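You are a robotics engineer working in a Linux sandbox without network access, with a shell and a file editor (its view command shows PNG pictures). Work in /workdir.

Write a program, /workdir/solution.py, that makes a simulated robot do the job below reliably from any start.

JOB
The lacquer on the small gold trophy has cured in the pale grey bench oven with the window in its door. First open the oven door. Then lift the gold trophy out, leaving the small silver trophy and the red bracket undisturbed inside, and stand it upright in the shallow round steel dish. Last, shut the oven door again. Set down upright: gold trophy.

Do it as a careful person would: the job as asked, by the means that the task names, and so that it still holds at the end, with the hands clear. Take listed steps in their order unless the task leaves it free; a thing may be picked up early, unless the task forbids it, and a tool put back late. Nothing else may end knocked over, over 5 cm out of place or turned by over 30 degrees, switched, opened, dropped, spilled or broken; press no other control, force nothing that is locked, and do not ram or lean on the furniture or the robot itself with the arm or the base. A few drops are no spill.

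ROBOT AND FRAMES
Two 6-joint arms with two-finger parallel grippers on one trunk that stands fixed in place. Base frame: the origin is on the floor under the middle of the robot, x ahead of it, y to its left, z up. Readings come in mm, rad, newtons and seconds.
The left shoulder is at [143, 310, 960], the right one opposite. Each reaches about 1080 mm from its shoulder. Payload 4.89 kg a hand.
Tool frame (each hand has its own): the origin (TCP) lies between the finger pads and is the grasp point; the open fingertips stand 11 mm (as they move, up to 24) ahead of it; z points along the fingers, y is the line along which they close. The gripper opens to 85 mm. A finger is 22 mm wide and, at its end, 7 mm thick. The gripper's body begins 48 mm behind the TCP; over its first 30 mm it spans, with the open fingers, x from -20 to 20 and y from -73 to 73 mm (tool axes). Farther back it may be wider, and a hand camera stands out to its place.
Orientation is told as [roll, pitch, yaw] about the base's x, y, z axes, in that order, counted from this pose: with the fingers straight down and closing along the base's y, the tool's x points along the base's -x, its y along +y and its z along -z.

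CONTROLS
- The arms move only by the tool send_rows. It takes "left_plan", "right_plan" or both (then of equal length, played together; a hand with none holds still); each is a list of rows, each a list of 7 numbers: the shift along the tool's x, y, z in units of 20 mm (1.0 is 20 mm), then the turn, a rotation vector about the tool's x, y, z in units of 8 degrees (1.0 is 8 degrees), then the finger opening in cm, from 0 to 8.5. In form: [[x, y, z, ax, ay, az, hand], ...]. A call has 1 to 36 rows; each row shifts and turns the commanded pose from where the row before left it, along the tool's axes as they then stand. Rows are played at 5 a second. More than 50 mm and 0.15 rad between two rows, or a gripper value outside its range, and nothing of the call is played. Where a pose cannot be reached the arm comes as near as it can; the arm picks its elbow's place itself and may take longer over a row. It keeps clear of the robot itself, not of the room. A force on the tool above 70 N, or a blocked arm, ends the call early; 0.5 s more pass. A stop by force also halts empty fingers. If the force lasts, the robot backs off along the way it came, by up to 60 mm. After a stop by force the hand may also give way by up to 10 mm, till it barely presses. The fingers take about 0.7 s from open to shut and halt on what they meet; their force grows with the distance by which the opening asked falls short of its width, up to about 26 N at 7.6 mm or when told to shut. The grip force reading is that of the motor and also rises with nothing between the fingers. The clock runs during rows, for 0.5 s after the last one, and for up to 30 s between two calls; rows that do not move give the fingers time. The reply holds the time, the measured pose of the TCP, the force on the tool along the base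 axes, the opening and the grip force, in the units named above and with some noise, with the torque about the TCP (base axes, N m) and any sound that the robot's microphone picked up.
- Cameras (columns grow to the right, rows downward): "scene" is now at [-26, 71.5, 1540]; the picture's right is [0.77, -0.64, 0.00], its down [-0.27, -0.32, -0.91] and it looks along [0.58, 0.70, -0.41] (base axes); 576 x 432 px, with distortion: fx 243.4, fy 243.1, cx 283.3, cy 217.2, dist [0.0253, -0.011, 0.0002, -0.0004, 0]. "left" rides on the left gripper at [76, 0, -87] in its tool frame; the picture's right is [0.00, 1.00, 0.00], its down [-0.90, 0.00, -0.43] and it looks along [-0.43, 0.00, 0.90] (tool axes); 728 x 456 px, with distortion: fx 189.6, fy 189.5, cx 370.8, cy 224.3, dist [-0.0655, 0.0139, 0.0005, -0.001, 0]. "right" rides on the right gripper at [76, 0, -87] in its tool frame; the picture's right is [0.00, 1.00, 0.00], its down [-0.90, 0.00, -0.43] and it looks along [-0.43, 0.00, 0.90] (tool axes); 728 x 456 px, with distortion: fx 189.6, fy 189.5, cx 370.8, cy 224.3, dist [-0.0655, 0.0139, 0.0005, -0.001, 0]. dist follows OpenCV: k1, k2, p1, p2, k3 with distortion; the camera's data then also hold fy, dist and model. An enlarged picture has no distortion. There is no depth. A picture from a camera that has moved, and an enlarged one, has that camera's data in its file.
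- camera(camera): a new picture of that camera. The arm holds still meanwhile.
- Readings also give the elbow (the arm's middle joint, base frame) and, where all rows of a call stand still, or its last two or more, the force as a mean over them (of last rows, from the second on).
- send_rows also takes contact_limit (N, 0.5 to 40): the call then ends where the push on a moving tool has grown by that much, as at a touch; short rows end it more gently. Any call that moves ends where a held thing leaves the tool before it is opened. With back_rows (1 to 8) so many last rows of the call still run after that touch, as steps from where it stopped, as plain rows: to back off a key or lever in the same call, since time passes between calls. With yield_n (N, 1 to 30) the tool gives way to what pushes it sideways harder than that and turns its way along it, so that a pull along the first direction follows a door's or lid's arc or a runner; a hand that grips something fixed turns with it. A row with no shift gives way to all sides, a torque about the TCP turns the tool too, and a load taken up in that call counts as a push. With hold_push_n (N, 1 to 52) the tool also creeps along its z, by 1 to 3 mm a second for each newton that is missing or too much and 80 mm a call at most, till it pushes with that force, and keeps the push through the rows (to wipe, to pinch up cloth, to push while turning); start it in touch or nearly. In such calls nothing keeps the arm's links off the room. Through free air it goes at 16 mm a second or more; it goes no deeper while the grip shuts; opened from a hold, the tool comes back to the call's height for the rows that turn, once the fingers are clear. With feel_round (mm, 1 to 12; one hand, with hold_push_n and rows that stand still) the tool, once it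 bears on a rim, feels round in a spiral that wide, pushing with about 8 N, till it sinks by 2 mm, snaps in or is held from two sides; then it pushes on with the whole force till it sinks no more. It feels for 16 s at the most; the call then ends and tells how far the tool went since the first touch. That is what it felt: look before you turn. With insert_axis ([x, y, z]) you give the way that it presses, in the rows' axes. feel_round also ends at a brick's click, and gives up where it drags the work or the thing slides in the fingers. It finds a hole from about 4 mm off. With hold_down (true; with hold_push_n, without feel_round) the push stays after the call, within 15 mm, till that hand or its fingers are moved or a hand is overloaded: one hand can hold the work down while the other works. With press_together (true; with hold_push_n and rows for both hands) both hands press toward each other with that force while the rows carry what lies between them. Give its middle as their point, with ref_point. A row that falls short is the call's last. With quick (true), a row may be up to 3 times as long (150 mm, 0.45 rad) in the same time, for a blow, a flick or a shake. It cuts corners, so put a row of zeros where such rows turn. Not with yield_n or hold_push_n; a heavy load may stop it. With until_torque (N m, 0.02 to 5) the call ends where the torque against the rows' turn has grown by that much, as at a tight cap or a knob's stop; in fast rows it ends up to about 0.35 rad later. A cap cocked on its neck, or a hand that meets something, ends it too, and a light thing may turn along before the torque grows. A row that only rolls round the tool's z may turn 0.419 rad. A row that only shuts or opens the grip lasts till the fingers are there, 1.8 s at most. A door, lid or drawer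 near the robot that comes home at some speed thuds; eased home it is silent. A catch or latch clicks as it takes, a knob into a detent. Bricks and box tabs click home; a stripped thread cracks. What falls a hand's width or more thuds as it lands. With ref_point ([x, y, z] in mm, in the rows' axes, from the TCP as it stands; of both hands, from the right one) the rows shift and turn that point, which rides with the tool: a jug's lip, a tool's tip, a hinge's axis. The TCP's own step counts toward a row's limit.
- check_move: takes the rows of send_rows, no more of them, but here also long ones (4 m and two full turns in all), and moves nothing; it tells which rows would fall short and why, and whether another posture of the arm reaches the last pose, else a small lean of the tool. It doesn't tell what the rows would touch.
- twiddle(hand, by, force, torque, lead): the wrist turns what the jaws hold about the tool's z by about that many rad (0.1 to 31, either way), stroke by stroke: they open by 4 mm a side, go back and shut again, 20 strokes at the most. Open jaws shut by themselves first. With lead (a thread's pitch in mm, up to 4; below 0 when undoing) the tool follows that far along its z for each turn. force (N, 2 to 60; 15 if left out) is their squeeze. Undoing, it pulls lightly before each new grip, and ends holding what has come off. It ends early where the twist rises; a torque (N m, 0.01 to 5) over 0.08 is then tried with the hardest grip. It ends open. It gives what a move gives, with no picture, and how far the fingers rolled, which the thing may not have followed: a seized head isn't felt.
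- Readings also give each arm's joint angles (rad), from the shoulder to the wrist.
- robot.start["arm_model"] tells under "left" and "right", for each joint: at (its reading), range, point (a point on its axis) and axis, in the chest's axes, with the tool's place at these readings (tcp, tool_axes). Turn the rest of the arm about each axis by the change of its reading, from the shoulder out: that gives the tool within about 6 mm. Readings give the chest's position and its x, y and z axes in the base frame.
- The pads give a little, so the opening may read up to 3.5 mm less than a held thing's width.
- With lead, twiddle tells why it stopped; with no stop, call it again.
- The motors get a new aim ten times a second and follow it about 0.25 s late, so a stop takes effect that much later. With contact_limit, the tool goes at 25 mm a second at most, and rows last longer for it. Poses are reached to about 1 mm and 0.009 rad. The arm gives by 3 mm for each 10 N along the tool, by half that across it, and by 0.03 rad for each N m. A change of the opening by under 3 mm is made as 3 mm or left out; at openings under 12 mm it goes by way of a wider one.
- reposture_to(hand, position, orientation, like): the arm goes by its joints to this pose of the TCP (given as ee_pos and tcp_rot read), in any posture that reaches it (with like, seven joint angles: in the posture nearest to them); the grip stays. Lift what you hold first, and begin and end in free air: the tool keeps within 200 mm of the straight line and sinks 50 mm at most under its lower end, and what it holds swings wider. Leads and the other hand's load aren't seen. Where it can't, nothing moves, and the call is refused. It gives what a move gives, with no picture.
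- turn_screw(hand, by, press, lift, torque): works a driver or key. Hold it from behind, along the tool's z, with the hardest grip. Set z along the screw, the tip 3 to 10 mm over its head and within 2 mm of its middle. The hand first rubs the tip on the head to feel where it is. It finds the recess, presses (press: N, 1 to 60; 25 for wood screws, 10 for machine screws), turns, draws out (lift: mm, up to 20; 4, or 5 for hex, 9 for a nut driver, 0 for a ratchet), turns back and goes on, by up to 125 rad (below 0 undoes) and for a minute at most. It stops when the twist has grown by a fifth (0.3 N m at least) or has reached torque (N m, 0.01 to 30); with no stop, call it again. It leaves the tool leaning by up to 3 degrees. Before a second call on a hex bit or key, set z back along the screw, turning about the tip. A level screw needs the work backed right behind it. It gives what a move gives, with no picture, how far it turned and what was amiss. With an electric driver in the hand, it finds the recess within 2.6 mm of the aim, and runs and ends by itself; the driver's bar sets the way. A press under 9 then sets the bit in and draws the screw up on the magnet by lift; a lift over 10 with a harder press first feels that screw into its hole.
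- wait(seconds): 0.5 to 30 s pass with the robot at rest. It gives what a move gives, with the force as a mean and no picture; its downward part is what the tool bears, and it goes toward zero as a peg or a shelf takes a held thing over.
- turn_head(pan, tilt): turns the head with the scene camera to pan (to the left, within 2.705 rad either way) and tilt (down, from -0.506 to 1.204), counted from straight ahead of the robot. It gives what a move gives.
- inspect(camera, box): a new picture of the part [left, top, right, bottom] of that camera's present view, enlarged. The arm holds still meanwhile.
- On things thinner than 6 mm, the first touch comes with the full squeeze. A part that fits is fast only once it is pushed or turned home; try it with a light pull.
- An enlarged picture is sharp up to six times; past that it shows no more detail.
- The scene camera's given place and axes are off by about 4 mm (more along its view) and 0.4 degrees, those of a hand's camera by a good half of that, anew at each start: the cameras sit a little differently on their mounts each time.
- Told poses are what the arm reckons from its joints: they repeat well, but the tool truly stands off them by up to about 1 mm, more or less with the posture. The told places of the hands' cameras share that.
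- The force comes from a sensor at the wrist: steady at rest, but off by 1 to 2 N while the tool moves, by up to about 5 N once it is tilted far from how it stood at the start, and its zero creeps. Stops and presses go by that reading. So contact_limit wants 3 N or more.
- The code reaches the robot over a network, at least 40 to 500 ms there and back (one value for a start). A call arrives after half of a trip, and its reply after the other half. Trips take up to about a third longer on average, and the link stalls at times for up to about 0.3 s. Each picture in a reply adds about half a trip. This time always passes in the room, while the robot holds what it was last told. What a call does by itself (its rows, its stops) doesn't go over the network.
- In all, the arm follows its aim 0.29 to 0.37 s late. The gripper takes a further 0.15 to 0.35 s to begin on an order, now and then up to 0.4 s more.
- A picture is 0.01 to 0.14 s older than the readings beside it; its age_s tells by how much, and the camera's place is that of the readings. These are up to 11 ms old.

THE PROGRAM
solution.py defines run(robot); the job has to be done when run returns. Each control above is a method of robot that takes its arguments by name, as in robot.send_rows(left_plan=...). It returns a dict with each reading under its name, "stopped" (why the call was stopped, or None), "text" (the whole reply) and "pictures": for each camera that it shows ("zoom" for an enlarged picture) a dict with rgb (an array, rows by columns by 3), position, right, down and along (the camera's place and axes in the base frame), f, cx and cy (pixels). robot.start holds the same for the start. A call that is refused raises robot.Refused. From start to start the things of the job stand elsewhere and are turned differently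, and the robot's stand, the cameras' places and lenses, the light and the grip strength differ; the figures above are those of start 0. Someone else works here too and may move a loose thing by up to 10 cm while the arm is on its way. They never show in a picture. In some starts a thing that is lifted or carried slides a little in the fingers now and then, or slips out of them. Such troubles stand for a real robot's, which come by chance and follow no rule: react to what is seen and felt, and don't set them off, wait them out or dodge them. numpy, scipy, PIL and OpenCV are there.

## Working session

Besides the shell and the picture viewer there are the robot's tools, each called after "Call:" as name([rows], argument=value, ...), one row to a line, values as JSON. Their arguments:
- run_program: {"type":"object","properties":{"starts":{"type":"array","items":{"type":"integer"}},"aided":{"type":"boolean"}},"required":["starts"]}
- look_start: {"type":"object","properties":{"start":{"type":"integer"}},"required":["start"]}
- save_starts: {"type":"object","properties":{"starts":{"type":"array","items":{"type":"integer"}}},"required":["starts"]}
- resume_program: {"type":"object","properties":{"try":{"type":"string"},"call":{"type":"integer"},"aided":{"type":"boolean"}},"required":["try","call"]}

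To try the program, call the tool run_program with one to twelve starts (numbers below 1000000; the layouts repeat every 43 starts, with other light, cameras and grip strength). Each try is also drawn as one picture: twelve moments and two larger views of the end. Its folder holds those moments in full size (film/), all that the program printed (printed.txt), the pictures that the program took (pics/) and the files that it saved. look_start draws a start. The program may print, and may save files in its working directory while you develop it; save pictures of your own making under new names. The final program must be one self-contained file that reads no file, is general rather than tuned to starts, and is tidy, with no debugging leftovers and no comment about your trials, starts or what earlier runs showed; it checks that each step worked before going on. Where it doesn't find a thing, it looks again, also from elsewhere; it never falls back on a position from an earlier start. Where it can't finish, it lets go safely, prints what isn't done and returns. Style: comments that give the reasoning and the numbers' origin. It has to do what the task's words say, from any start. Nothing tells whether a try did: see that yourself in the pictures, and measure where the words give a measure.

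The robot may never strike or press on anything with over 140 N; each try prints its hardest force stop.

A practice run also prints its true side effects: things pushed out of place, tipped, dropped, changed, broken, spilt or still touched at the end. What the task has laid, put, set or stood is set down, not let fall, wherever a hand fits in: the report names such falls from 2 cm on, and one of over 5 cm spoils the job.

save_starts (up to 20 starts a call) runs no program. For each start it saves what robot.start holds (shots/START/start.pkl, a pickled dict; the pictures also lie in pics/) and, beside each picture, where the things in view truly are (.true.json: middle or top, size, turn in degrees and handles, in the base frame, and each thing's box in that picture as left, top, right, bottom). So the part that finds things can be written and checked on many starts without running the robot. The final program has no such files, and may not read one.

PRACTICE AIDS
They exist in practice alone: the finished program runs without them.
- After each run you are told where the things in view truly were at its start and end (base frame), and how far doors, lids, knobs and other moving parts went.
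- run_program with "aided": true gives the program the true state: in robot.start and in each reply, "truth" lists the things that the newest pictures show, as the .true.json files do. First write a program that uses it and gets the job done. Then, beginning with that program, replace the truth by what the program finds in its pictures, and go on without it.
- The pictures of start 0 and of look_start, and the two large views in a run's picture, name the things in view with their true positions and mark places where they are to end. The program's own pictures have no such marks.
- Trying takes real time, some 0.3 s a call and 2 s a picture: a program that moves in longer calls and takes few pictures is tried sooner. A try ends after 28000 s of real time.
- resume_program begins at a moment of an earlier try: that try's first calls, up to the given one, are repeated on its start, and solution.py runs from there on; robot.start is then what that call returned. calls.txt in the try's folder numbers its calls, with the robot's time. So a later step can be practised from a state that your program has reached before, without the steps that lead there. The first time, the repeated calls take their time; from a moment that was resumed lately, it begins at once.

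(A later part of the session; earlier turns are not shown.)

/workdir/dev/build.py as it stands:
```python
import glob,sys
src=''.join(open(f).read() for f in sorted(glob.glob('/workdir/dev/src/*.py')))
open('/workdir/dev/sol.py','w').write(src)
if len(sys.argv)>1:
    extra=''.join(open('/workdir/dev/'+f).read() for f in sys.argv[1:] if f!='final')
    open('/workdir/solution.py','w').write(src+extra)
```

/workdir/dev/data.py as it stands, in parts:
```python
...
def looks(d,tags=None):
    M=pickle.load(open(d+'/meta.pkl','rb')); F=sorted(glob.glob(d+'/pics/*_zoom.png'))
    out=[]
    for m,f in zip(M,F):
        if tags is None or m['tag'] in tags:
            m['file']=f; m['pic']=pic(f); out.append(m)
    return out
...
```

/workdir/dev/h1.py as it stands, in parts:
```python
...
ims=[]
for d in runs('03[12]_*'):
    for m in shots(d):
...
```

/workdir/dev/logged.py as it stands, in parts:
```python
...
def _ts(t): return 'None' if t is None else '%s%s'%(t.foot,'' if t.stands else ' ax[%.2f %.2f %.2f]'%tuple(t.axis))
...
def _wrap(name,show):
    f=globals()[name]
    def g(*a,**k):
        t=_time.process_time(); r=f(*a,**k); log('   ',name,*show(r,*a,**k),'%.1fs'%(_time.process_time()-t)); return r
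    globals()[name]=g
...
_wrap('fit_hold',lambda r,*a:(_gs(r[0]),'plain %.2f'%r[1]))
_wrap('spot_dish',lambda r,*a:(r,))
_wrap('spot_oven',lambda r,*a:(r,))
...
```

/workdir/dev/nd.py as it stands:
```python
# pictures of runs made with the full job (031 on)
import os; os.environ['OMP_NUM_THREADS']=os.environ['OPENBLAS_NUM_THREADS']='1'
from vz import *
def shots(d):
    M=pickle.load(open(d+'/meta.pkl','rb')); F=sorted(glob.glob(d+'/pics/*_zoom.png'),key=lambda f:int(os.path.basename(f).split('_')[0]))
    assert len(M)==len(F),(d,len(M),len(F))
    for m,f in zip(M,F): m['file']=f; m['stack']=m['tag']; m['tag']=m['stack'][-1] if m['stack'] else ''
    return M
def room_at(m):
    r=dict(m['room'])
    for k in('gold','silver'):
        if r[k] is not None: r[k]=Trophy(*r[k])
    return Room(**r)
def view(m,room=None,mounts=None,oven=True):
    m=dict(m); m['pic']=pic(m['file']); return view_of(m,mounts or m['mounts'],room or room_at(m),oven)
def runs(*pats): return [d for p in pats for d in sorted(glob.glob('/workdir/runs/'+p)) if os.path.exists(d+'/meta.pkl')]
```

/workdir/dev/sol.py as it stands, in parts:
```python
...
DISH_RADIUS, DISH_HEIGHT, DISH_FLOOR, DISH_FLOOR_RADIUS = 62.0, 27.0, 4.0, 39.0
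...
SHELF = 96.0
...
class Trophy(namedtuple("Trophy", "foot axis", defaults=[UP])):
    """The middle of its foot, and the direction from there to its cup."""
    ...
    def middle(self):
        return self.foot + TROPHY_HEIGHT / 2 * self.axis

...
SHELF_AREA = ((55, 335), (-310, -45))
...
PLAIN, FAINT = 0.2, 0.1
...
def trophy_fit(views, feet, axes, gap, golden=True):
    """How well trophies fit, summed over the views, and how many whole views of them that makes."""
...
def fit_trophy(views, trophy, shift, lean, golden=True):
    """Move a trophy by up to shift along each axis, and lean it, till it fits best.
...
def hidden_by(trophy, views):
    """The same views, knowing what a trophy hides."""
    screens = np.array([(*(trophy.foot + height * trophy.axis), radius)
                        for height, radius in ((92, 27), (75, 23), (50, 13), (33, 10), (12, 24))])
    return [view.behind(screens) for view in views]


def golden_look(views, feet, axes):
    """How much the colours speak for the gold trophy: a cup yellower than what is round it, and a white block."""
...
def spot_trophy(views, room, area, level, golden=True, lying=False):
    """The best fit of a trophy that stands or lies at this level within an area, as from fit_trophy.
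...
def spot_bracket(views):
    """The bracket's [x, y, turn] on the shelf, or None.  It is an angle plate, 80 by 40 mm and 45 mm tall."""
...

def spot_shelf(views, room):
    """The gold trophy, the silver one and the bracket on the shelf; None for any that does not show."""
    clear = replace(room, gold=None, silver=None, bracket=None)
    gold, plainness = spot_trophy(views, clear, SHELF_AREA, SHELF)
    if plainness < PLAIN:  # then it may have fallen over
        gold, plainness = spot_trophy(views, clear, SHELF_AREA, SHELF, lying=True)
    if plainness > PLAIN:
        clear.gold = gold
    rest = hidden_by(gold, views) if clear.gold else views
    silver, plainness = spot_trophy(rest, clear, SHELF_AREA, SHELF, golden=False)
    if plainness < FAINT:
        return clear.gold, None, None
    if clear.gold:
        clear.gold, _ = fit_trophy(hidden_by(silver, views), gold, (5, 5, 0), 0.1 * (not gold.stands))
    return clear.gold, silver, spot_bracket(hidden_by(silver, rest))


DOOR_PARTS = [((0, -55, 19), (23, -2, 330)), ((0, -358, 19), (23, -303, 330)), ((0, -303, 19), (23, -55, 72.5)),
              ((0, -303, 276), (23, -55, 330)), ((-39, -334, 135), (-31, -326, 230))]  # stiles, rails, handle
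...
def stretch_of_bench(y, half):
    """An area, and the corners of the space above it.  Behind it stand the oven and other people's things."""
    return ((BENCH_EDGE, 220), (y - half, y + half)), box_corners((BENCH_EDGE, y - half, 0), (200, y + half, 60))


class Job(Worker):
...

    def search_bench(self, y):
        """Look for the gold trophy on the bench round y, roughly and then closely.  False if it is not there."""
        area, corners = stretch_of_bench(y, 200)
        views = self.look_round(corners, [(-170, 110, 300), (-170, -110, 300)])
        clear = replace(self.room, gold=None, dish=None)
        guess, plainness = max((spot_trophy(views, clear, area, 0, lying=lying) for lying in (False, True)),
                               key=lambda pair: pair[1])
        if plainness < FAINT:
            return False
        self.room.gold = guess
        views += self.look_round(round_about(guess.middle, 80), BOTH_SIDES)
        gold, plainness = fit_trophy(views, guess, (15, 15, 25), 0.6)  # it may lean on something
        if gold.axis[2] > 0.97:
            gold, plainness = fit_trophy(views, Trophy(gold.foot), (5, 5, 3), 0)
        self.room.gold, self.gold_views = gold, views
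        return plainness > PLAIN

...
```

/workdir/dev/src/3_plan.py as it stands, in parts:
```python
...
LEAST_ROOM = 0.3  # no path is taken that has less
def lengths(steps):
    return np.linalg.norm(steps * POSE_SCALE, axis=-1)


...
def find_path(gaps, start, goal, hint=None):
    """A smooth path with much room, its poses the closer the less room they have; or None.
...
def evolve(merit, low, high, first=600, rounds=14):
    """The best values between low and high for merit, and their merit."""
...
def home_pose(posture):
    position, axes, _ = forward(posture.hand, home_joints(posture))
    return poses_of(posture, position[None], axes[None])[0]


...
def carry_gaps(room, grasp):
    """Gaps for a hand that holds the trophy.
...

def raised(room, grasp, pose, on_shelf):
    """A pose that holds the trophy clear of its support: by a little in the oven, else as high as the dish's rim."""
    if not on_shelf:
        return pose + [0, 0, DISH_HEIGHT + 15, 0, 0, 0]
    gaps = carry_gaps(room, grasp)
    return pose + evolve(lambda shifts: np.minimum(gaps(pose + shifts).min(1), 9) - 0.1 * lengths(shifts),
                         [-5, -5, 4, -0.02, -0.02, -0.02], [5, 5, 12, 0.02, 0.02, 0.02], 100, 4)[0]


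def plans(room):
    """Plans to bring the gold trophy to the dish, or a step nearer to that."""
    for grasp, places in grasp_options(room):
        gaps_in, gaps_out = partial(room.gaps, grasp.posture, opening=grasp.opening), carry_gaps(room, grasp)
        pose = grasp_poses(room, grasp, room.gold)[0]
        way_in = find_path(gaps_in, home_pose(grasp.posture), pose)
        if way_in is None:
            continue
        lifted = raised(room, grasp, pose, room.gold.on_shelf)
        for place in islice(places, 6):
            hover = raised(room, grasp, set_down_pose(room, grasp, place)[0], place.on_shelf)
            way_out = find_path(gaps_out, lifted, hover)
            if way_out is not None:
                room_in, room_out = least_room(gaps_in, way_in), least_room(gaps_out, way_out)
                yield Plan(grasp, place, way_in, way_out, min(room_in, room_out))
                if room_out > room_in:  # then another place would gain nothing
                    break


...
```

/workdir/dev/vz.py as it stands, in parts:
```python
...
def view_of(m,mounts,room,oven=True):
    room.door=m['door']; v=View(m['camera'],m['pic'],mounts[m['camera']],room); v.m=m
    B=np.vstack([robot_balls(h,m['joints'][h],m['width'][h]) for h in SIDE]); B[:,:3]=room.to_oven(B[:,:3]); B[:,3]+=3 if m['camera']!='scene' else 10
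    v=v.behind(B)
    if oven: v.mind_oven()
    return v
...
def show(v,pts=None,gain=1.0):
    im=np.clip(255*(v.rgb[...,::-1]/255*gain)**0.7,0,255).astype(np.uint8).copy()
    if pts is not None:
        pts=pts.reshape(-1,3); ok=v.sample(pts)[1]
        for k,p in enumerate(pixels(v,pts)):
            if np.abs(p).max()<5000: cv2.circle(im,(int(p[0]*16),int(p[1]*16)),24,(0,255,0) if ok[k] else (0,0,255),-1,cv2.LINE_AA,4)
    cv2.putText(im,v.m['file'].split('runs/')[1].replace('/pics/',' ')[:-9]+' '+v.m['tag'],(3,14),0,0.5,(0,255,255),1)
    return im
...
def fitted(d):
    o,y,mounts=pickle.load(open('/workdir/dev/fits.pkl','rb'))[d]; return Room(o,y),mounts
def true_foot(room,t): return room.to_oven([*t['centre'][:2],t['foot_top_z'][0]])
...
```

```bash
cd /workdir/dev; ulimit -v 1400000; python3 - <<'EOF'
p='src/3_plan.py'; s=open(p).read()
a=s.index('def raised('); b=s.index('def plans(')
s=s[:a]+'''def raised(room, grasp, pose, on_shelf):
    """A pose that holds the trophy clear of its support: by a little in the oven, else above the dish's rim."""
    rise = 8 if on_shelf else DISH_HEIGHT + 15
    above, gaps = pose + [0, 0, rise, 0, 0, 0], carry_gaps(room, grasp)
    if gaps(above[None]).min() > 9:
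        return above
    scope = np.r_[[0.6 * rise] * 3, [0.02] * 3]
    return above + evolve(lambda shifts: np.minimum(gaps(above + shifts).min(1), 9) - 0.1 * lengths(shifts),
                          -scope, scope, 100, 5)[0]


'''+s[b:]
s=s.replace('''        way_in = find_path(gaps_in, home_pose(grasp.posture), pose)
        if way_in is None:
            continue
        lifted = raised(room, grasp, pose, room.gold.on_shelf)
''','''        lifted = raised(room, grasp, pose, room.gold.on_shelf)
        way_in = find_path(gaps_in, home_pose(grasp.posture), pose)
        if way_in is None or gaps_out(lifted[None]).min() < LEAST_ROOM:
            continue
''')
open(p,'w').write(s)
EOF
python3 build.py; cat > h2.py <<'EOF'
from nd import *
for d in runs('03[12]_*'):
    M=shots(d); S=[m for m in M if m['tag']=='survey'][:9]; last=M[M.index(S[-1])+1]; room=room_at(last)
    V=[view(m,room,last['mounts']) for m in S[1::2]+S[-1:]]
    g=lambda t: golden_look(V,t.foot[None],t.axis[None])[0]/max(trophy_fit(V,t.foot[None],t.axis[None],1.3)[1][0],0.7)
    pl=lambda t: np.divide(*trophy_fit(V,t.foot[None],t.axis[None],1.3))[0]
    print(d[-7:],'gold %.2f %.2f  silver %.2f %.2f'%(g(room.gold),pl(room.gold),g(room.silver),pl(room.silver)))
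for d in RUNS:
    room,mounts=fitted(d); L=looks(d,['inside']); V=[view_of(m,mounts,room) for m in L]; T=L[-1]['truth']
    gold,silver=(Trophy(true_foot(room,T[k])) for k in('gold','silver'))
    gold=fit_trophy(V,gold,(4,4,0),0)[0]; silver=fit_trophy(V,silver,(4,4,0),0)[0]
    print(d[-7:],'gold %.2f %.2f  silver %.2f %.2f'%(g(gold),pl(gold),g(silver),pl(silver)))
EOF
python3 h2.py | paste - - 
```

```text
_start1 gold 0.55 0.43  silver 0.09 0.21	_start0 gold 0.51 0.38  silver 0.00 0.23
_start3 gold 0.54 0.45  silver 0.07 0.31	_start4 gold 0.48 0.34  silver 0.08 0.27
start46 gold 0.52 0.44  silver 0.07 0.28	start48 gold 0.54 0.41  silver 0.03 0.24
_start5 gold 0.52 0.43  silver 0.06 0.26	start50 gold 0.55 0.50  silver 0.08 0.22
start54 gold 0.55 0.45  silver 0.03 0.23	start56 gold 0.53 0.42  silver 0.07 0.23
start59 gold 0.53 0.39  silver 0.10 0.24	_start6 gold 0.54 0.37  silver 0.06 0.21
_start7 gold 0.55 0.46  silver 0.09 0.18	Traceback (most recent call last):
  File "/workdir/dev/h2.py", line 9, in <module>
    room,mounts=fitted(d); L=looks(d,['inside']); V=[view_of(m,mounts,room) for m in L]; T=L[-1]['truth']
                                                                                           ~^^^^
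IndexError: list index out of range
```

```bash
cd /workdir/dev; ulimit -v 1400000; python3 - <<'EOF'
p='src/4_sight.py'; s=open(p).read()
a=s.index('def spot_shelf('); b=s.index('DOOR_PARTS =')
s=s[:a]+'''def spot_gold(views, room, area, level):
    """As spot_trophy for the gold one, standing or lying; its plainness is 0 where the colours are not right."""
    found = []
    for lying in (False, True):
        gold, plainness = spot_trophy(views, room, area, level, lying=lying)
        feet, axes = gold.foot[None], gold.axis[None]
        golden = golden_look(views, feet, axes)[0] / max(trophy_fit(views, feet, axes, 1.3)[1][0], 0.7)
        found.append((gold, plainness * (golden > 0.2)))  # the gold trophy has 0.5, the silver one up to 0.1
    return max(found, key=lambda pair: pair[1])


def spot_shelf(views, room):
    """The gold trophy, the silver one and the bracket on the shelf; None for any that does not show."""
    clear = replace(room, gold=None, silver=None, bracket=None)
    gold, plainness = spot_gold(views, clear, SHELF_AREA, SHELF)
    if plainness > FAINT:
        clear.gold = gold
    rest = hidden_by(gold, views) if clear.gold else views
    silver, plainness = spot_trophy(rest, clear, SHELF_AREA, SHELF, golden=False)
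    if plainness < FAINT:
        return clear.gold, None, None
    if clear.gold:
        clear.gold, _ = fit_trophy(hidden_by(silver, views), gold, (5, 5, 0), 0.1 * (not gold.stands))
    return clear.gold, silver, spot_bracket(hidden_by(silver, rest))


'''+s[b:]
open(p,'w').write(s)
p='src/6_job.py'; s=open(p).read()
s=s.replace('''        clear = replace(self.room, gold=None, dish=None)
        guess, plainness = max((spot_trophy(views, clear, area, 0, lying=lying) for lying in (False, True)),
                               key=lambda pair: pair[1])
''','''        guess, plainness = spot_gold(views, replace(self.room, gold=None, dish=None), area, 0)
''')
open(p,'w').write(s)
s=open('logged.py').read()
s=s.replace("_wrap('spot_dish'","_wrap('spot_gold',lambda r,*a:(_ts(r[0]),'plain %.2f'%r[1]))\n_wrap('spot_door',lambda r,*a:(r and np.degrees(r),))\n_wrap('spot_dish'")
open('logged.py','w').write(s)
EOF
python3 build.py; cat > h3.py <<'EOF'
from nd import *
import sol,time
_gl=sol.spot_trophy
def st(views,*a,**k):
    t,p=_gl(views,*a,**k); g=golden_look(views,t.foot[None],t.axis[None])[0]/max(trophy_fit(views,t.foot[None],t.axis[None],1.3)[1][0],0.7)
    if k.get('golden',True): print(' [%.2f g%.2f]'%(p,g),end='')
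    return t,p
sol.spot_trophy=st
for d in runs('032_start7','032_start59'):
    M=[m for m in shots(d) if m['tag']=='search_bench'][:3]; room=room_at(M[-1]); V=[view(m,room) for m in M]
    print(spot_gold(V,replace(room,gold=None,dish=None),stretch_of_bench(room.gold.middle[1],200)[0],0))
for d in RUNS:
    room,mounts=fitted(d); L=looks(d,['inside'])
    if not L: continue
    V=[view_of(m,mounts,room) for m in L]; T=L[-1]['truth']; t0=time.time()
    g,s,b=spot_shelf(V,room); print(d[-7:],g.foot-true_foot(room,T['gold']),g.stands,s.foot-true_foot(room,T['silver']),'%.1fs'%(time.time()-t0))
EOF
python3 h3.py
```

```text
 [0.06 g0.17] [0.44 g0.50](Trophy(foot=array([ -55.92, -250.13,   15.43]), axis=array([-0.98, -0.18,  0.05])), np.float64(0.4392394142330817))
 [0.29 g0.64] [0.09 g0.29](Trophy(foot=array([-103.08, -541.7 ,    0.  ]), axis=array([0., 0., 1.])), np.float64(0.28976976871490484))
 [0.43 g0.55] [0.14 g0.21]start44 [-0.8   0.48  0.42] True [-1.87  0.78  0.42] 2.9s
 [0.46 g0.53] [0.13 g0.41]start46 [-0.24 -0.59  0.04] True [-1.41 -0.12  0.04] 2.9s
 [0.32 g0.44] [0.17 g0.43]start47 [3.04 1.16 0.36] True [0.88 0.15 0.36] 2.8s
 [0.43 g0.55] [0.11 g0.33]start48 [-0.15  0.58  0.02] True [-1.66  0.94  0.02] 2.9s
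 [0.39 g0.55] [0.10 g0.27]start49 [ 0.36 -0.24  0.39] True [-0.43 -0.17  0.39] 2.9s
 [0.49 g0.55] [0.18 g0.27]start50 [ 0.35 -0.01  0.  ] True [ 0.47 -0.1   0.  ] 2.8s
 [0.46 g0.55] [0.11 g0.39]start51 [-0.33  0.29  0.05] True [-0.13  0.54  0.05] 2.8s
 [0.37 g0.55] [0.10 g0.30]start52 [-0.6  -1.16 -0.51] True [-2.87 -1.06 -0.51] 2.8s
 [0.20 g0.39] [0.10 g0.17]start53 [ 1.81 -0.69 -0.8 ] True [ 0.6  -0.65 -0.8 ] 2.8s
 [0.46 g0.55] [0.14 g0.38]start54 [-0.74 -1.32 -0.38] True [-2.08 -1.72 -0.38] 2.8s
 [0.32 g0.50] [0.08 g0.10]start55 [-0.46  0.95  0.04] True [0.22 1.56 0.04] 2.8s
 [0.44 g0.53] [0.18 g0.23]start56 [-0.19  0.61 -0.97] True [-0.05  0.34 -0.97] 2.8s
 [0.37 g0.48] [0.13 g0.47]start57 [0.4  0.29 0.16] True [-2.22 -1.29  0.16] 2.9s
 [0.35 g0.43] [0.11 g0.23]start58 [0.69 1.61 1.05] True [0.18 0.66 1.05] 2.7s
 [0.37 g0.54] [0.05 g0.12]start59 [-0.15  0.23 -0.  ] True [-1.13 -0.14 -0.  ] 2.8s
 [0.46 g0.55] [0.10 g0.22]start60 [ 0.3  -0.59 -0.51] True [ 0.08 -2.13 -0.51] 2.7s
 [0.35 g0.53] [0.09 g0.36]start61 [ 0.4  -0.08  0.57] True [ 0.   -0.51  0.57] 2.8s
 [0.37 g0.52] [0.15 g0.48]start63 [-1.46  1.04 -0.32] True [-1.47  0.61 -0.32] 2.6s
 [0.30 g0.50] [0.16 g0.34]start66 [ 0.52 -0.35  0.26] True [ 0.2  -0.6   0.26] 2.7s
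 [0.47 g0.53] [0.21 g0.30]start70 [ 0.39 -0.21 -0.2 ] True [-1.14 -0.38 -0.2 ] 2.7s
 [0.47 g0.55] [0.11 g0.29]start74 [ 1.09 -0.39  0.36] True [-0.25 -0.57  0.36] 2.6s
```

```bash
cd /workdir; python3 dev/build.py logged.py && python3 -m py_compile solution.py
```

```text
(no output)
```

Call:
run_program(starts=[2,8,10,15,18,19,20,21,22,25,28,29], aided=true)

```text
start 2: the program ran to its end; ended at 207 s after 64 calls; force stops 0; side effects: trophy is still touched; picture: runs/033_start2/film.png
truly, at the start (base frame, mm): curing oven door middle [765.0, 79.0, 1074.0], turned to 0.0 degrees (shut 0.0, open 110.0); trophy middle [990.0, 197.0, 1048.0], turned 154.0 degrees; steel parts dish middle [681.0, -215.0, 913.0], turned -97.0 degrees; trophy middle [863.0, 5.0, 1048.0], turned -154.0 degrees; powdered bracket middle [851.0, 175.0, 1018.0], turned 160.0 degrees; curing oven heat dial middle [768.0, -175.0, 1100.0], turned to 0.0 degrees (shut 0.0, open 90.0); tarnished bolt middle [660.0, 498.0, 910.0], turned -90.0 degrees
truly, at the end (base frame, mm): curing oven door middle [578.0, 305.0, 1074.0], turned to 108.5 degrees (shut 0.0, open 110.0); trophy middle [681.0, -36.0, 994.0], turned 43.0 degrees; steel parts dish middle [681.0, -215.0, 913.0], turned -97.0 degrees; trophy middle [863.0, 5.0, 1048.0], turned -154.0 degrees; powdered bracket middle [851.0, 175.0, 1018.0], turned 160.0 degrees; curing oven start button middle [771.0, -150.0, 960.0], slid to -0.0 (shut 0.0, open 5.0); curing oven stop button middle [771.0, -200.0, 960.0], slid to -0.0 (shut 0.0, open 5.0); curing oven heat dial middle [768.0, -175.0, 1100.0], turned to 0.0 degrees (shut 0.0, open 90.0); tape roll middle [916.0, 339.0, 913.0], turned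 72.0 degrees
truly, parts that move: curing oven door turns from 0 (shut) to 110 (open) degrees: 0 at the start, 0 to 108.5 on the way, 108.5 at the end; curing oven heat dial turns from 0 (shut) to 90 (open) degrees: 0 at the start, 0 to 0 on the way, 0 at the end; curing oven start button slides from 0 (shut) to 5 (open) mm: -0 at the start, -0 to -0 on the way, -0 at the end; curing oven stop button slides from 0 (shut) to 5 (open) mm: -0 at the start, -0 to -0 on the way, -0 at the end; curing oven fan turns from 0 (shut) to 360 (open) degrees: 0 at the start, 0 to 0 on the way, 0 at the end; axle nuts drawer slides from 0 (shut) to 115 (open) mm: 0 at the start, 0 to 0 on the way, 0 at the end; wing nuts drawer slides from 0 (shut) to 115 (open) mm: -0 at the start, -0 to -0 on the way, -0 at the end
Looking again: the gold trophy slipped out of the fingers.
NOT DONE: opening the door and moving the trophy, because there is no free way for the right arm.
NOT DONE: shutting the door, because the gold trophy is in the door's way.
NOT DONE: clearing the hands, because there is no free way for the right arm.

start 8: the program ran to its end; ended at 354 s after 118 calls; force stops 0; side effects: none; picture: runs/033_start8/film.png
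truly, at the start (base frame, mm): curing oven door middle [765.0, 29.0, 1074.0], turned to 0.0 degrees (shut 0.0, open 110.0); trophy middle [829.0, 157.0, 1048.0], turned -167.0 degrees; steel parts dish middle [768.0, -465.0, 913.0], turned 158.0 degrees; trophy middle [834.0, 69.0, 1048.0], turned -89.0 degrees; powdered bracket middle [938.0, 38.0, 1018.0], turned 131.0 degrees
truly, at the end (base frame, mm): curing oven door middle [765.0, 29.0, 1074.0], turned to 0.0 degrees (shut 0.0, open 110.0); trophy middle [787.0, -465.0, 956.0], turned 172.0 degrees; steel parts dish middle [768.0, -465.0, 913.0], turned 158.0 degrees; trophy middle [834.0, 69.0, 1048.0], turned -89.0 degrees; powdered bracket middle [938.0, 38.0, 1018.0], turned 131.0 degrees; curing oven heat dial middle [768.0, -225.0, 1100.0], turned to 0.0 degrees (shut 0.0, open 90.0)
truly, parts that move: curing oven door turns from 0 (shut) to 110 (open) degrees: 0 at the start, 0 to 109.1 on the way, 0 at the end; curing oven heat dial turns from 0 (shut) to 90 (open) degrees: 0 at the start, 0 to 0 on the way, 0 at the end; curing oven start button slides from 0 (shut) to 5 (open) mm: -0 at the start, -0 to -0 on the way, -0 at the end; curing oven stop button slides from 0 (shut) to 5 (open) mm: -0 at the start, -0 to -0 on the way, -0 at the end; curing oven fan turns from 0 (shut) to 360 (open) degrees: 0 at the start, 0 to 0 on the way, 0 at the end; paint shaker start button slides from 0 (shut) to 5 (open) mm: -0 at the start, -0 to -0 on the way, -0 at the end; paint shaker stop button slides from 0 (shut) to 5 (open) mm: -0 at the start, -0 to -0 on the way, -0 at the end; shaker clamp arm turns from 0 (shut) to 100 (open) degrees: -0 at the start, -0 to -0 on the way, -0 at the end
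Looking again: the gold trophy slipped out of the fingers.
Done: the gold trophy stands in the dish and the oven is shut.

start 10: the program ran to its end; ended at 1066 s after 323 calls; force stops 0; side effects: none; picture: runs/033_start10/film.png
truly, at the start (base frame, mm): curing oven door middle [765.0, 29.0, 1074.0], turned to 0.0 degrees (shut 0.0, open 110.0); trophy middle [983.0, -85.0, 1048.0], turned 67.0 degrees; steel parts dish middle [653.0, -272.0, 913.0], turned 133.0 degrees; trophy middle [886.0, -49.0, 1048.0], turned -92.0 degrees; powdered bracket middle [906.0, 59.0, 1018.0], turned 37.0 degrees
truly, at the end (base frame, mm): curing oven door middle [765.0, 29.0, 1074.0], turned to -0.0 degrees (shut 0.0, open 110.0); trophy middle [983.0, -85.0, 1048.0], turned 67.0 degrees; steel parts dish middle [653.0, -272.0, 913.0], turned 133.0 degrees; trophy middle [886.0, -49.0, 1048.0], turned -92.0 degrees; powdered bracket middle [906.0, 59.0, 1018.0], turned 37.0 degrees; curing oven heat dial middle [768.0, -225.0, 1100.0], turned to 0.0 degrees (shut 0.0, open 90.0)
truly, parts that move: curing oven door turns from 0 (shut) to 110 (open) degrees: 0 at the start, 0 to 109.2 on the way, -0 at the end; curing oven heat dial turns from 0 (shut) to 90 (open) degrees: 0 at the start, 0 to 0 on the way, 0 at the end; curing oven start button slides from 0 (shut) to 5 (open) mm: -0 at the start, -0 to -0 on the way, -0 at the end; curing oven stop button slides from 0 (shut) to 5 (open) mm: -0 at the start, -0 to -0 on the way, -0 at the end; curing oven fan turns from 0 (shut) to 360 (open) degrees: 0 at the start, 0 to 0 on the way, 0 at the end; dome nuts drawer slides from 0 (shut) to 115 (open) mm: 0 at the start, 0 to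 0 on the way, 0 at the end; wing nuts drawer slides from 0 (shut) to 115 (open) mm: 0 at the start, 0 to 0 on the way, 0 at the end
Looking again: the gold trophy is no longer where it was.
Looking again: the gold trophy is no longer where it was.
Looking again: the gold trophy is no longer where it was.
Looking again: the gold trophy is no longer where it was.
Looking again: the gold trophy is no longer where it was.
Looking again: the gold trophy is no longer where it was.
Looking again: the gold trophy is no longer where it was.
NOT DONE: opening the door and moving the trophy, because too many tries went wrong.

start 15: the program ran to its end; ended at 384 s after 129 calls; force stops 0; side effects: none; picture: runs/033_start15/film.png
truly, at the start (base frame, mm): curing oven door middle [765.0, -21.0, 1074.0], turned to 0.0 degrees (shut 0.0, open 110.0); trophy middle [1006.0, 89.0, 1048.0], turned -70.0 degrees; steel parts dish middle [715.0, -335.0, 913.0], turned 113.0 degrees; trophy middle [856.0, -85.0, 1048.0], turned 153.0 degrees; powdered bracket middle [975.0, -121.0, 1018.0], turned 135.0 degrees; curing oven heat dial middle [768.0, -275.0, 1100.0], turned to 0.0 degrees (shut 0.0, open 90.0); tarnished bolt middle [660.0, 398.0, 910.0], turned -90.0 degrees; tarnished bolt middle [710.0, 398.0, 910.0], turned -90.0 degrees; tarnished bolt middle [760.0, 398.0, 910.0], turned -90.0 degrees
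truly, at the end (base frame, mm): curing oven door middle [765.0, -21.0, 1074.0], turned to 0.0 degrees (shut 0.0, open 110.0); trophy middle [706.0, -339.0, 956.0], turned -89.0 degrees; steel parts dish middle [715.0, -335.0, 913.0], turned 113.0 degrees; trophy middle [856.0, -85.0, 1048.0], turned 153.0 degrees; powdered bracket middle [975.0, -121.0, 1018.0], turned 135.0 degrees; curing oven heat dial middle [768.0, -275.0, 1100.0], turned to 0.0 degrees (shut 0.0, open 90.0)
truly, parts that move: curing oven door turns from 0 (shut) to 110 (open) degrees: 0 at the start, 0 to 109 on the way, 0 at the end; curing oven heat dial turns from 0 (shut) to 90 (open) degrees: 0 at the start, 0 to 0 on the way, 0 at the end; curing oven start button slides from 0 (shut) to 5 (open) mm: -0 at the start, -0 to -0 on the way, -0 at the end; curing oven stop button slides from 0 (shut) to 5 (open) mm: -0 at the start, -0 to -0 on the way, -0 at the end; curing oven fan turns from 0 (shut) to 360 (open) degrees: 0 at the start, 0 to 0 on the way, 0 at the end; axle nuts drawer slides from 0 (shut) to 115 (open) mm: 0 at the start, 0 to 0 on the way, 0 at the end; wing nuts drawer slides from 0 (shut) to 115 (open) mm: 0 at the start, 0 to 0 on the way, 0 at the end; lock nuts drawer slides from 0 (shut) to 115 (open) mm: 0 at the start, 0 to 0 on the way, 0 at the end
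Looking again: the hand cannot put the trophy there as it holds it now.
Done: the gold trophy stands in the dish and the oven is shut.

start 18: the program ran to its end; ended at 308 s after 86 calls; force stops 0; side effects: none; picture: runs/033_start18/film.png
truly, at the start (base frame, mm): curing oven door middle [815.0, -71.0, 1074.0], turned to 0.0 degrees (shut 0.0, open 110.0); trophy middle [922.0, -192.0, 1048.0], turned 149.0 degrees; steel parts dish middle [717.0, -355.0, 913.0], turned 118.0 degrees; trophy middle [884.0, -11.0, 1048.0], turned 57.0 degrees; powdered bracket middle [989.0, -72.0, 1018.0], turned -93.0 degrees; curing oven heat dial middle [818.0, -325.0, 1100.0], turned to 0.0 degrees (shut 0.0, open 90.0); curing oven stop button middle [821.0, -350.0, 960.0], slid to -0.0 (shut 0.0, open 5.0); curing oven start button middle [821.0, -300.0, 960.0], slid to -0.0 (shut 0.0, open 5.0)
truly, at the end (base frame, mm): curing oven door middle [815.0, -71.0, 1074.0], turned to 0.0 degrees (shut 0.0, open 110.0); trophy middle [715.0, -353.0, 956.0], turned 155.0 degrees; steel parts dish middle [717.0, -355.0, 913.0], turned 118.0 degrees; trophy middle [884.0, -11.0, 1048.0], turned 57.0 degrees; powdered bracket middle [989.0, -72.0, 1018.0], turned -93.0 degrees
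truly, parts that move: curing oven door turns from 0 (shut) to 110 (open) degrees: 0 at the start, 0 to 108.9 on the way, 0 at the end; curing oven heat dial turns from 0 (shut) to 90 (open) degrees: 0 at the start, 0 to 0 on the way, 0 at the end; curing oven stop button slides from 0 (shut) to 5 (open) mm: -0 at the start, -0 to -0 on the way, -0 at the end; curing oven start button slides from 0 (shut) to 5 (open) mm: -0 at the start, -0 to -0 on the way, -0 at the end; curing oven fan turns from 0 (shut) to 360 (open) degrees: 0 at the start, 0 to 0 on the way, 0 at the end; paint shaker start button slides from 0 (shut) to 5 (open) mm: -0 at the start, -0 to -0 on the way, -0 at the end; paint shaker stop button slides from 0 (shut) to 5 (open) mm: -0 at the start, -0 to -0 on the way, -0 at the end; shaker clamp turns from 0 (shut) to 100 (open) degrees: -0 at the start, -0 to -0 on the way, -0 at the end
Done: the gold trophy stands in the dish and the oven is shut.

start 19: the program ran to its end; ended at 416 s after 134 calls; force stops 0; side effects: none; picture: runs/033_start19/film.png
truly, at the start (base frame, mm): curing oven door middle [815.0, -21.0, 1074.0], turned to 0.0 degrees (shut 0.0, open 110.0); trophy middle [1027.0, -92.0, 1048.0], turned 123.0 degrees; steel parts dish middle [763.0, -591.0, 913.0], turned -64.0 degrees; trophy middle [914.0, -12.0, 1048.0], turned 112.0 degrees; powdered bracket middle [899.0, 84.0, 1018.0], turned 50.0 degrees; curing oven heat dial middle [818.0, -275.0, 1100.0], turned to 0.0 degrees (shut 0.0, open 90.0); curing oven stop button middle [821.0, -300.0, 960.0], slid to -0.0 (shut 0.0, open 5.0); curing oven start button middle [821.0, -250.0, 960.0], slid to -0.0 (shut 0.0, open 5.0)
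truly, at the end (base frame, mm): curing oven door middle [815.0, -21.0, 1074.0], turned to -0.0 degrees (shut 0.0, open 110.0); trophy middle [762.0, -590.0, 956.0], turned 110.0 degrees; steel parts dish middle [763.0, -591.0, 913.0], turned -64.0 degrees; trophy middle [914.0, -12.0, 1048.0], turned 112.0 degrees; powdered bracket middle [899.0, 84.0, 1018.0], turned 50.0 degrees
truly, parts that move: curing oven door turns from 0 (shut) to 110 (open) degrees: 0 at the start, 0 to 109 on the way, -0 at the end; curing oven heat dial turns from 0 (shut) to 90 (open) degrees: 0 at the start, 0 to 0 on the way, 0 at the end; curing oven stop button slides from 0 (shut) to 5 (open) mm: -0 at the start, -0 to -0 on the way, -0 at the end; curing oven start button slides from 0 (shut) to 5 (open) mm: -0 at the start, -0 to -0 on the way, -0 at the end; curing oven fan turns from 0 (shut) to 360 (open) degrees: 0 at the start, 0 to 0 on the way, 0 at the end; wing nuts drawer slides from 0 (shut) to 115 (open) mm: 0 at the start, 0 to 0 on the way, 0 at the end; dome nuts drawer slides from 0 (shut) to 115 (open) mm: 0 at the start, 0 to 0 on the way, 0 at the end; axle nuts drawer slides from 0 (shut) to 115 (open) mm: 0 at the start, 0 to 0 on the way, 0 at the end
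Done: the gold trophy stands in the dish and the oven is shut.

start 20: the program ran to its end; ended at 391 s after 129 calls; force stops 0; side effects: none; picture: runs/033_start20/film.png
truly, at the start (base frame, mm): curing oven door middle [815.0, 29.0, 1074.0], turned to 0.0 degrees (shut 0.0, open 110.0); trophy middle [1057.0, 52.0, 1048.0], turned 130.0 degrees; steel parts dish middle [702.0, -234.0, 913.0], turned 61.0 degrees; trophy middle [1038.0, -67.0, 1048.0], turned -62.0 degrees; powdered bracket middle [939.0, 113.0, 1018.0], turned -75.0 degrees; curing oven heat dial middle [818.0, -225.0, 1100.0], turned to 0.0 degrees (shut 0.0, open 90.0); curing oven stop button middle [821.0, -250.0, 960.0], slid to -0.0 (shut 0.0, open 5.0); curing oven start button middle [821.0, -200.0, 960.0], slid to -0.0 (shut 0.0, open 5.0)
truly, at the end (base frame, mm): curing oven door middle [815.0, 29.0, 1074.0], turned to 0.0 degrees (shut 0.0, open 110.0); trophy middle [698.0, -235.0, 956.0], turned 79.0 degrees; steel parts dish middle [702.0, -234.0, 913.0], turned 61.0 degrees; trophy middle [1038.0, -67.0, 1048.0], turned -62.0 degrees; powdered bracket middle [939.0, 113.0, 1018.0], turned -75.0 degrees
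truly, parts that move: curing oven door turns from 0 (shut) to 110 (open) degrees: 0 at the start, 0 to 108.6 on the way, 0 at the end; curing oven heat dial turns from 0 (shut) to 90 (open) degrees: 0 at the start, 0 to 0 on the way, 0 at the end; curing oven stop button slides from 0 (shut) to 5 (open) mm: -0 at the start, -0 to -0 on the way, -0 at the end; curing oven start button slides from 0 (shut) to 5 (open) mm: -0 at the start, -0 to -0 on the way, -0 at the end; curing oven fan turns from 0 (shut) to 360 (open) degrees: 0 at the start, 0 to 0 on the way, 0 at the end; wing nuts drawer slides from 0 (shut) to 115 (open) mm: 0 at the start, 0 to 0 on the way, 0 at the end; axle nuts drawer slides from 0 (shut) to 115 (open) mm: 0 at the start, 0 to 0 on the way, 0 at the end; dome nuts drawer slides from 0 (shut) to 115 (open) mm: 0 at the start, 0 to 0 on the way, 0 at the end
Done: the gold trophy stands in the dish and the oven is shut.

start 21: the program ran to its end; ended at 180 s after 46 calls; force stops 0; side effects: none; picture: runs/033_start21/film.png
truly, at the start (base frame, mm): curing oven door middle [865.0, 80.0, 1074.0], turned to 0.0 degrees (shut 0.0, open 110.0); trophy middle [1088.0, 5.0, 1048.0], turned 112.0 degrees; steel parts dish middle [751.0, -130.0, 913.0], turned 74.0 degrees; trophy middle [963.0, 67.0, 1048.0], turned 30.0 degrees; powdered bracket middle [938.0, 188.0, 1018.0], turned 94.0 degrees; curing oven heat dial middle [868.0, -175.0, 1100.0], turned to 0.0 degrees (shut 0.0, open 90.0)
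truly, at the end (base frame, mm): curing oven door middle [865.0, 80.0, 1074.0], turned to 0.0 degrees (shut 0.0, open 110.0); trophy middle [1088.0, 5.0, 1048.0], turned 112.0 degrees; steel parts dish middle [729.0, -141.0, 913.0], turned 88.0 degrees; trophy middle [963.0, 67.0, 1048.0], turned 30.0 degrees; powdered bracket middle [938.0, 188.0, 1018.0], turned 94.0 degrees
truly, parts that move: curing oven door turns from 0 (shut) to 110 (open) degrees: 0 at the start, 0 to 108.5 on the way, 0 at the end; curing oven heat dial turns from 0 (shut) to 90 (open) degrees: 0 at the start, 0 to 0 on the way, 0 at the end; curing oven start button slides from 0 (shut) to 5 (open) mm: -0 at the start, -0 to -0 on the way, -0 at the end; curing oven stop button slides from 0 (shut) to 5 (open) mm: -0 at the start, -0 to -0 on the way, -0 at the end; curing oven fan turns from 0 (shut) to 360 (open) degrees: 0 at the start, 0 to 0 on the way, 0 at the end
NOT DONE: opening the door and moving the trophy, because no hand can reach the gold trophy without disturbing something.

start 22: the program ran to its end; ended at 393 s after 129 calls; force stops 0; side effects: none; picture: runs/033_start22/film.png
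truly, at the start (base frame, mm): curing oven door middle [815.0, -21.0, 1074.0], turned to 0.0 degrees (shut 0.0, open 110.0); trophy middle [1046.0, 4.0, 1048.0], turned 143.0 degrees; steel parts dish middle [740.0, -293.0, 913.0], turned 65.0 degrees; trophy middle [978.0, -128.0, 1048.0], turned 36.0 degrees; powdered bracket middle [949.0, 25.0, 1018.0], turned 160.0 degrees; curing oven heat dial middle [818.0, -275.0, 1100.0], turned to 0.0 degrees (shut 0.0, open 90.0); curing oven start button middle [821.0, -250.0, 960.0], slid to -0.0 (shut 0.0, open 5.0); curing oven stop button middle [821.0, -300.0, 960.0], slid to -0.0 (shut 0.0, open 5.0)
truly, at the end (base frame, mm): curing oven door middle [815.0, -21.0, 1074.0], turned to -0.0 degrees (shut 0.0, open 110.0); trophy middle [738.0, -293.0, 956.0], turned 105.0 degrees; steel parts dish middle [740.0, -293.0, 913.0], turned 65.0 degrees; trophy middle [978.0, -128.0, 1048.0], turned 36.0 degrees; powdered bracket middle [949.0, 25.0, 1018.0], turned 160.0 degrees
truly, parts that move: curing oven door turns from 0 (shut) to 110 (open) degrees: 0 at the start, 0 to 108.7 on the way, -0 at the end; curing oven heat dial turns from 0 (shut) to 90 (open) degrees: 0 at the start, 0 to 0 on the way, 0 at the end; curing oven start button slides from 0 (shut) to 5 (open) mm: -0 at the start, -0 to -0 on the way, -0 at the end; curing oven stop button slides from 0 (shut) to 5 (open) mm: -0 at the start, -0 to -0 on the way, -0 at the end; curing oven fan turns from 0 (shut) to 360 (open) degrees: 0 at the start, 0 to 0 on the way, 0 at the end; wing nuts drawer slides from 0 (shut) to 115 (open) mm: -0 at the start, -0 to -0 on the way, -0 at the end; axle nuts drawer slides from 0 (shut) to 115 (open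) mm: 0 at the start, 0 to 0 on the way, 0 at the end; dome nuts drawer slides from 0 (shut) to 115 (open) mm: 0 at the start, 0 to 0 on the way, 0 at the end
Done: the gold trophy stands in the dish and the oven is shut.

start 25: the program ran to its end; ended at 287 s after 80 calls; force stops 0; side effects: none; picture: runs/033_start25/film.png
truly, at the start (base frame, mm): curing oven door middle [815.0, 30.0, 1074.0], turned to 0.0 degrees (shut 0.0, open 110.0); trophy middle [1010.0, -34.0, 1048.0], turned 156.0 degrees; steel parts dish middle [713.0, -200.0, 913.0], turned 82.0 degrees; trophy middle [914.0, -18.0, 1048.0], turned 169.0 degrees; powdered bracket middle [921.0, 73.0, 1018.0], turned 158.0 degrees
truly, at the end (base frame, mm): curing oven door middle [815.0, 30.0, 1074.0], turned to 0.0 degrees (shut 0.0, open 110.0); trophy middle [705.0, -201.0, 956.0], turned 148.0 degrees; steel parts dish middle [712.0, -201.0, 913.0], turned 83.0 degrees; trophy middle [914.0, -18.0, 1048.0], turned 169.0 degrees; powdered bracket middle [921.0, 73.0, 1018.0], turned 158.0 degrees
truly, parts that move: curing oven door turns from 0 (shut) to 110 (open) degrees: 0 at the start, 0 to 108.3 on the way, 0 at the end; curing oven heat dial turns from 0 (shut) to 90 (open) degrees: 0 at the start, 0 to 0 on the way, 0 at the end; curing oven start button slides from 0 (shut) to 5 (open) mm: -0 at the start, -0 to -0 on the way, -0 at the end; curing oven stop button slides from 0 (shut) to 5 (open) mm: -0 at the start, -0 to -0 on the way, -0 at the end; curing oven fan turns from 0 (shut) to 360 (open) degrees: 0 at the start, 0 to 0 on the way, 0 at the end; wing nuts drawer slides from 0 (shut) to 115 (open) mm: -0 at the start, -0 to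 -0 on the way, -0 at the end; dome nuts drawer slides from 0 (shut) to 115 (open) mm: 0 at the start, 0 to 0 on the way, 0 at the end; axle nuts drawer slides from 0 (shut) to 115 (open) mm: 0 at the start, 0 to 0 on the way, 0 at the end
Done: the gold trophy stands in the dish and the oven is shut.

start 28: the program ran to its end; ended at 583 s after 247 calls; force stops 0; side effects: trophy was dropped, not set down; trophy was let fall 6 cm into its place; picture: runs/033_start28/film.png
truly, at the start (base frame, mm): curing oven door middle [765.0, -20.0, 1074.0], turned to 0.0 degrees (shut 0.0, open 110.0); trophy middle [982.0, 36.0, 1048.0], turned -172.0 degrees; steel parts dish middle [642.0, -254.0, 913.0], turned 80.0 degrees; trophy middle [888.0, 16.0, 1048.0], turned -165.0 degrees; powdered bracket middle [965.0, -59.0, 1018.0], turned 179.0 degrees
truly, at the end (base frame, mm): curing oven door middle [765.0, -20.0, 1074.0], turned to 0.0 degrees (shut 0.0, open 110.0); trophy middle [640.0, -252.0, 956.0], turned -151.0 degrees; steel parts dish middle [643.0, -254.0, 913.0], turned 80.0 degrees; trophy middle [888.0, 16.0, 1048.0], turned -165.0 degrees; powdered bracket middle [965.0, -59.0, 1018.0], turned 179.0 degrees; curing oven heat dial middle [768.0, -275.0, 1100.0], turned to 0.0 degrees (shut 0.0, open 90.0)
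truly, parts that move: curing oven door turns from 0 (shut) to 110 (open) degrees: 0 at the start, 0 to 108.8 on the way, 0 at the end; curing oven heat dial turns from 0 (shut) to 90 (open) degrees: 0 at the start, 0 to 0 on the way, 0 at the end; curing oven start button slides from 0 (shut) to 5 (open) mm: -0 at the start, -0 to -0 on the way, -0 at the end; curing oven stop button slides from 0 (shut) to 5 (open) mm: -0 at the start, -0 to -0 on the way, -0 at the end; curing oven fan turns from 0 (shut) to 360 (open) degrees: 0 at the start, 0 to 0 on the way, 0 at the end; wing nuts drawer slides from 0 (shut) to 115 (open) mm: 0 at the start, 0 to 0 on the way, 0 at the end; axle nuts drawer slides from 0 (shut) to 115 (open) mm: 0 at the start, 0 to 0 on the way, 0 at the end; dome nuts drawer slides from 0 (shut) to 115 (open) mm: 0 at the start, 0 to 0 on the way, 0 at the end
Looking again: the gold trophy slipped out of the fingers.
Looking again: the trophy does not come to rest where it should.
Done: the gold trophy stands in the dish and the oven is shut.

start 29: the program ran to its end; ended at 281 s after 75 calls; force stops 0; side effects: none; picture: runs/033_start29/film.png
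truly, at the start (base frame, mm): curing oven door middle [815.0, 30.0, 1074.0], turned to 0.0 degrees (shut 0.0, open 110.0); trophy middle [991.0, 114.0, 1048.0], turned 12.0 degrees; steel parts dish middle [730.0, -410.0, 913.0], turned 148.0 degrees; trophy middle [974.0, -45.0, 1048.0], turned 175.0 degrees; powdered bracket middle [892.0, 103.0, 1018.0], turned 175.0 degrees
truly, at the end (base frame, mm): curing oven door middle [815.0, 30.0, 1074.0], turned to 0.0 degrees (shut 0.0, open 110.0); trophy middle [730.0, -407.0, 956.0], turned -22.0 degrees; steel parts dish middle [730.0, -410.0, 913.0], turned 148.0 degrees; trophy middle [974.0, -45.0, 1048.0], turned 175.0 degrees; powdered bracket middle [892.0, 103.0, 1018.0], turned 175.0 degrees
truly, parts that move: curing oven door turns from 0 (shut) to 110 (open) degrees: 0 at the start, 0 to 108.8 on the way, 0 at the end; curing oven heat dial turns from 0 (shut) to 90 (open) degrees: 0 at the start, 0 to 0 on the way, 0 at the end; curing oven start button slides from 0 (shut) to 5 (open) mm: -0 at the start, -0 to -0 on the way, -0 at the end; curing oven stop button slides from 0 (shut) to 5 (open) mm: -0 at the start, -0 to -0 on the way, -0 at the end; curing oven fan turns from 0 (shut) to 360 (open) degrees: 0 at the start, 0 to 0 on the way, 0 at the end; axle nuts drawer slides from 0 (shut) to 115 (open) mm: 0 at the start, 0 to 0 on the way, 0 at the end; wing nuts drawer slides from 0 (shut) to 115 (open) mm: 0 at the start, 0 to 0 on the way, 0 at the end; paint shaker start button slides from 0 (shut) to 5 (open) mm: -0 at the start, -0 to -0 on the way, -0 at the end
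Done: the gold trophy stands in the dish and the oven is shut.
```

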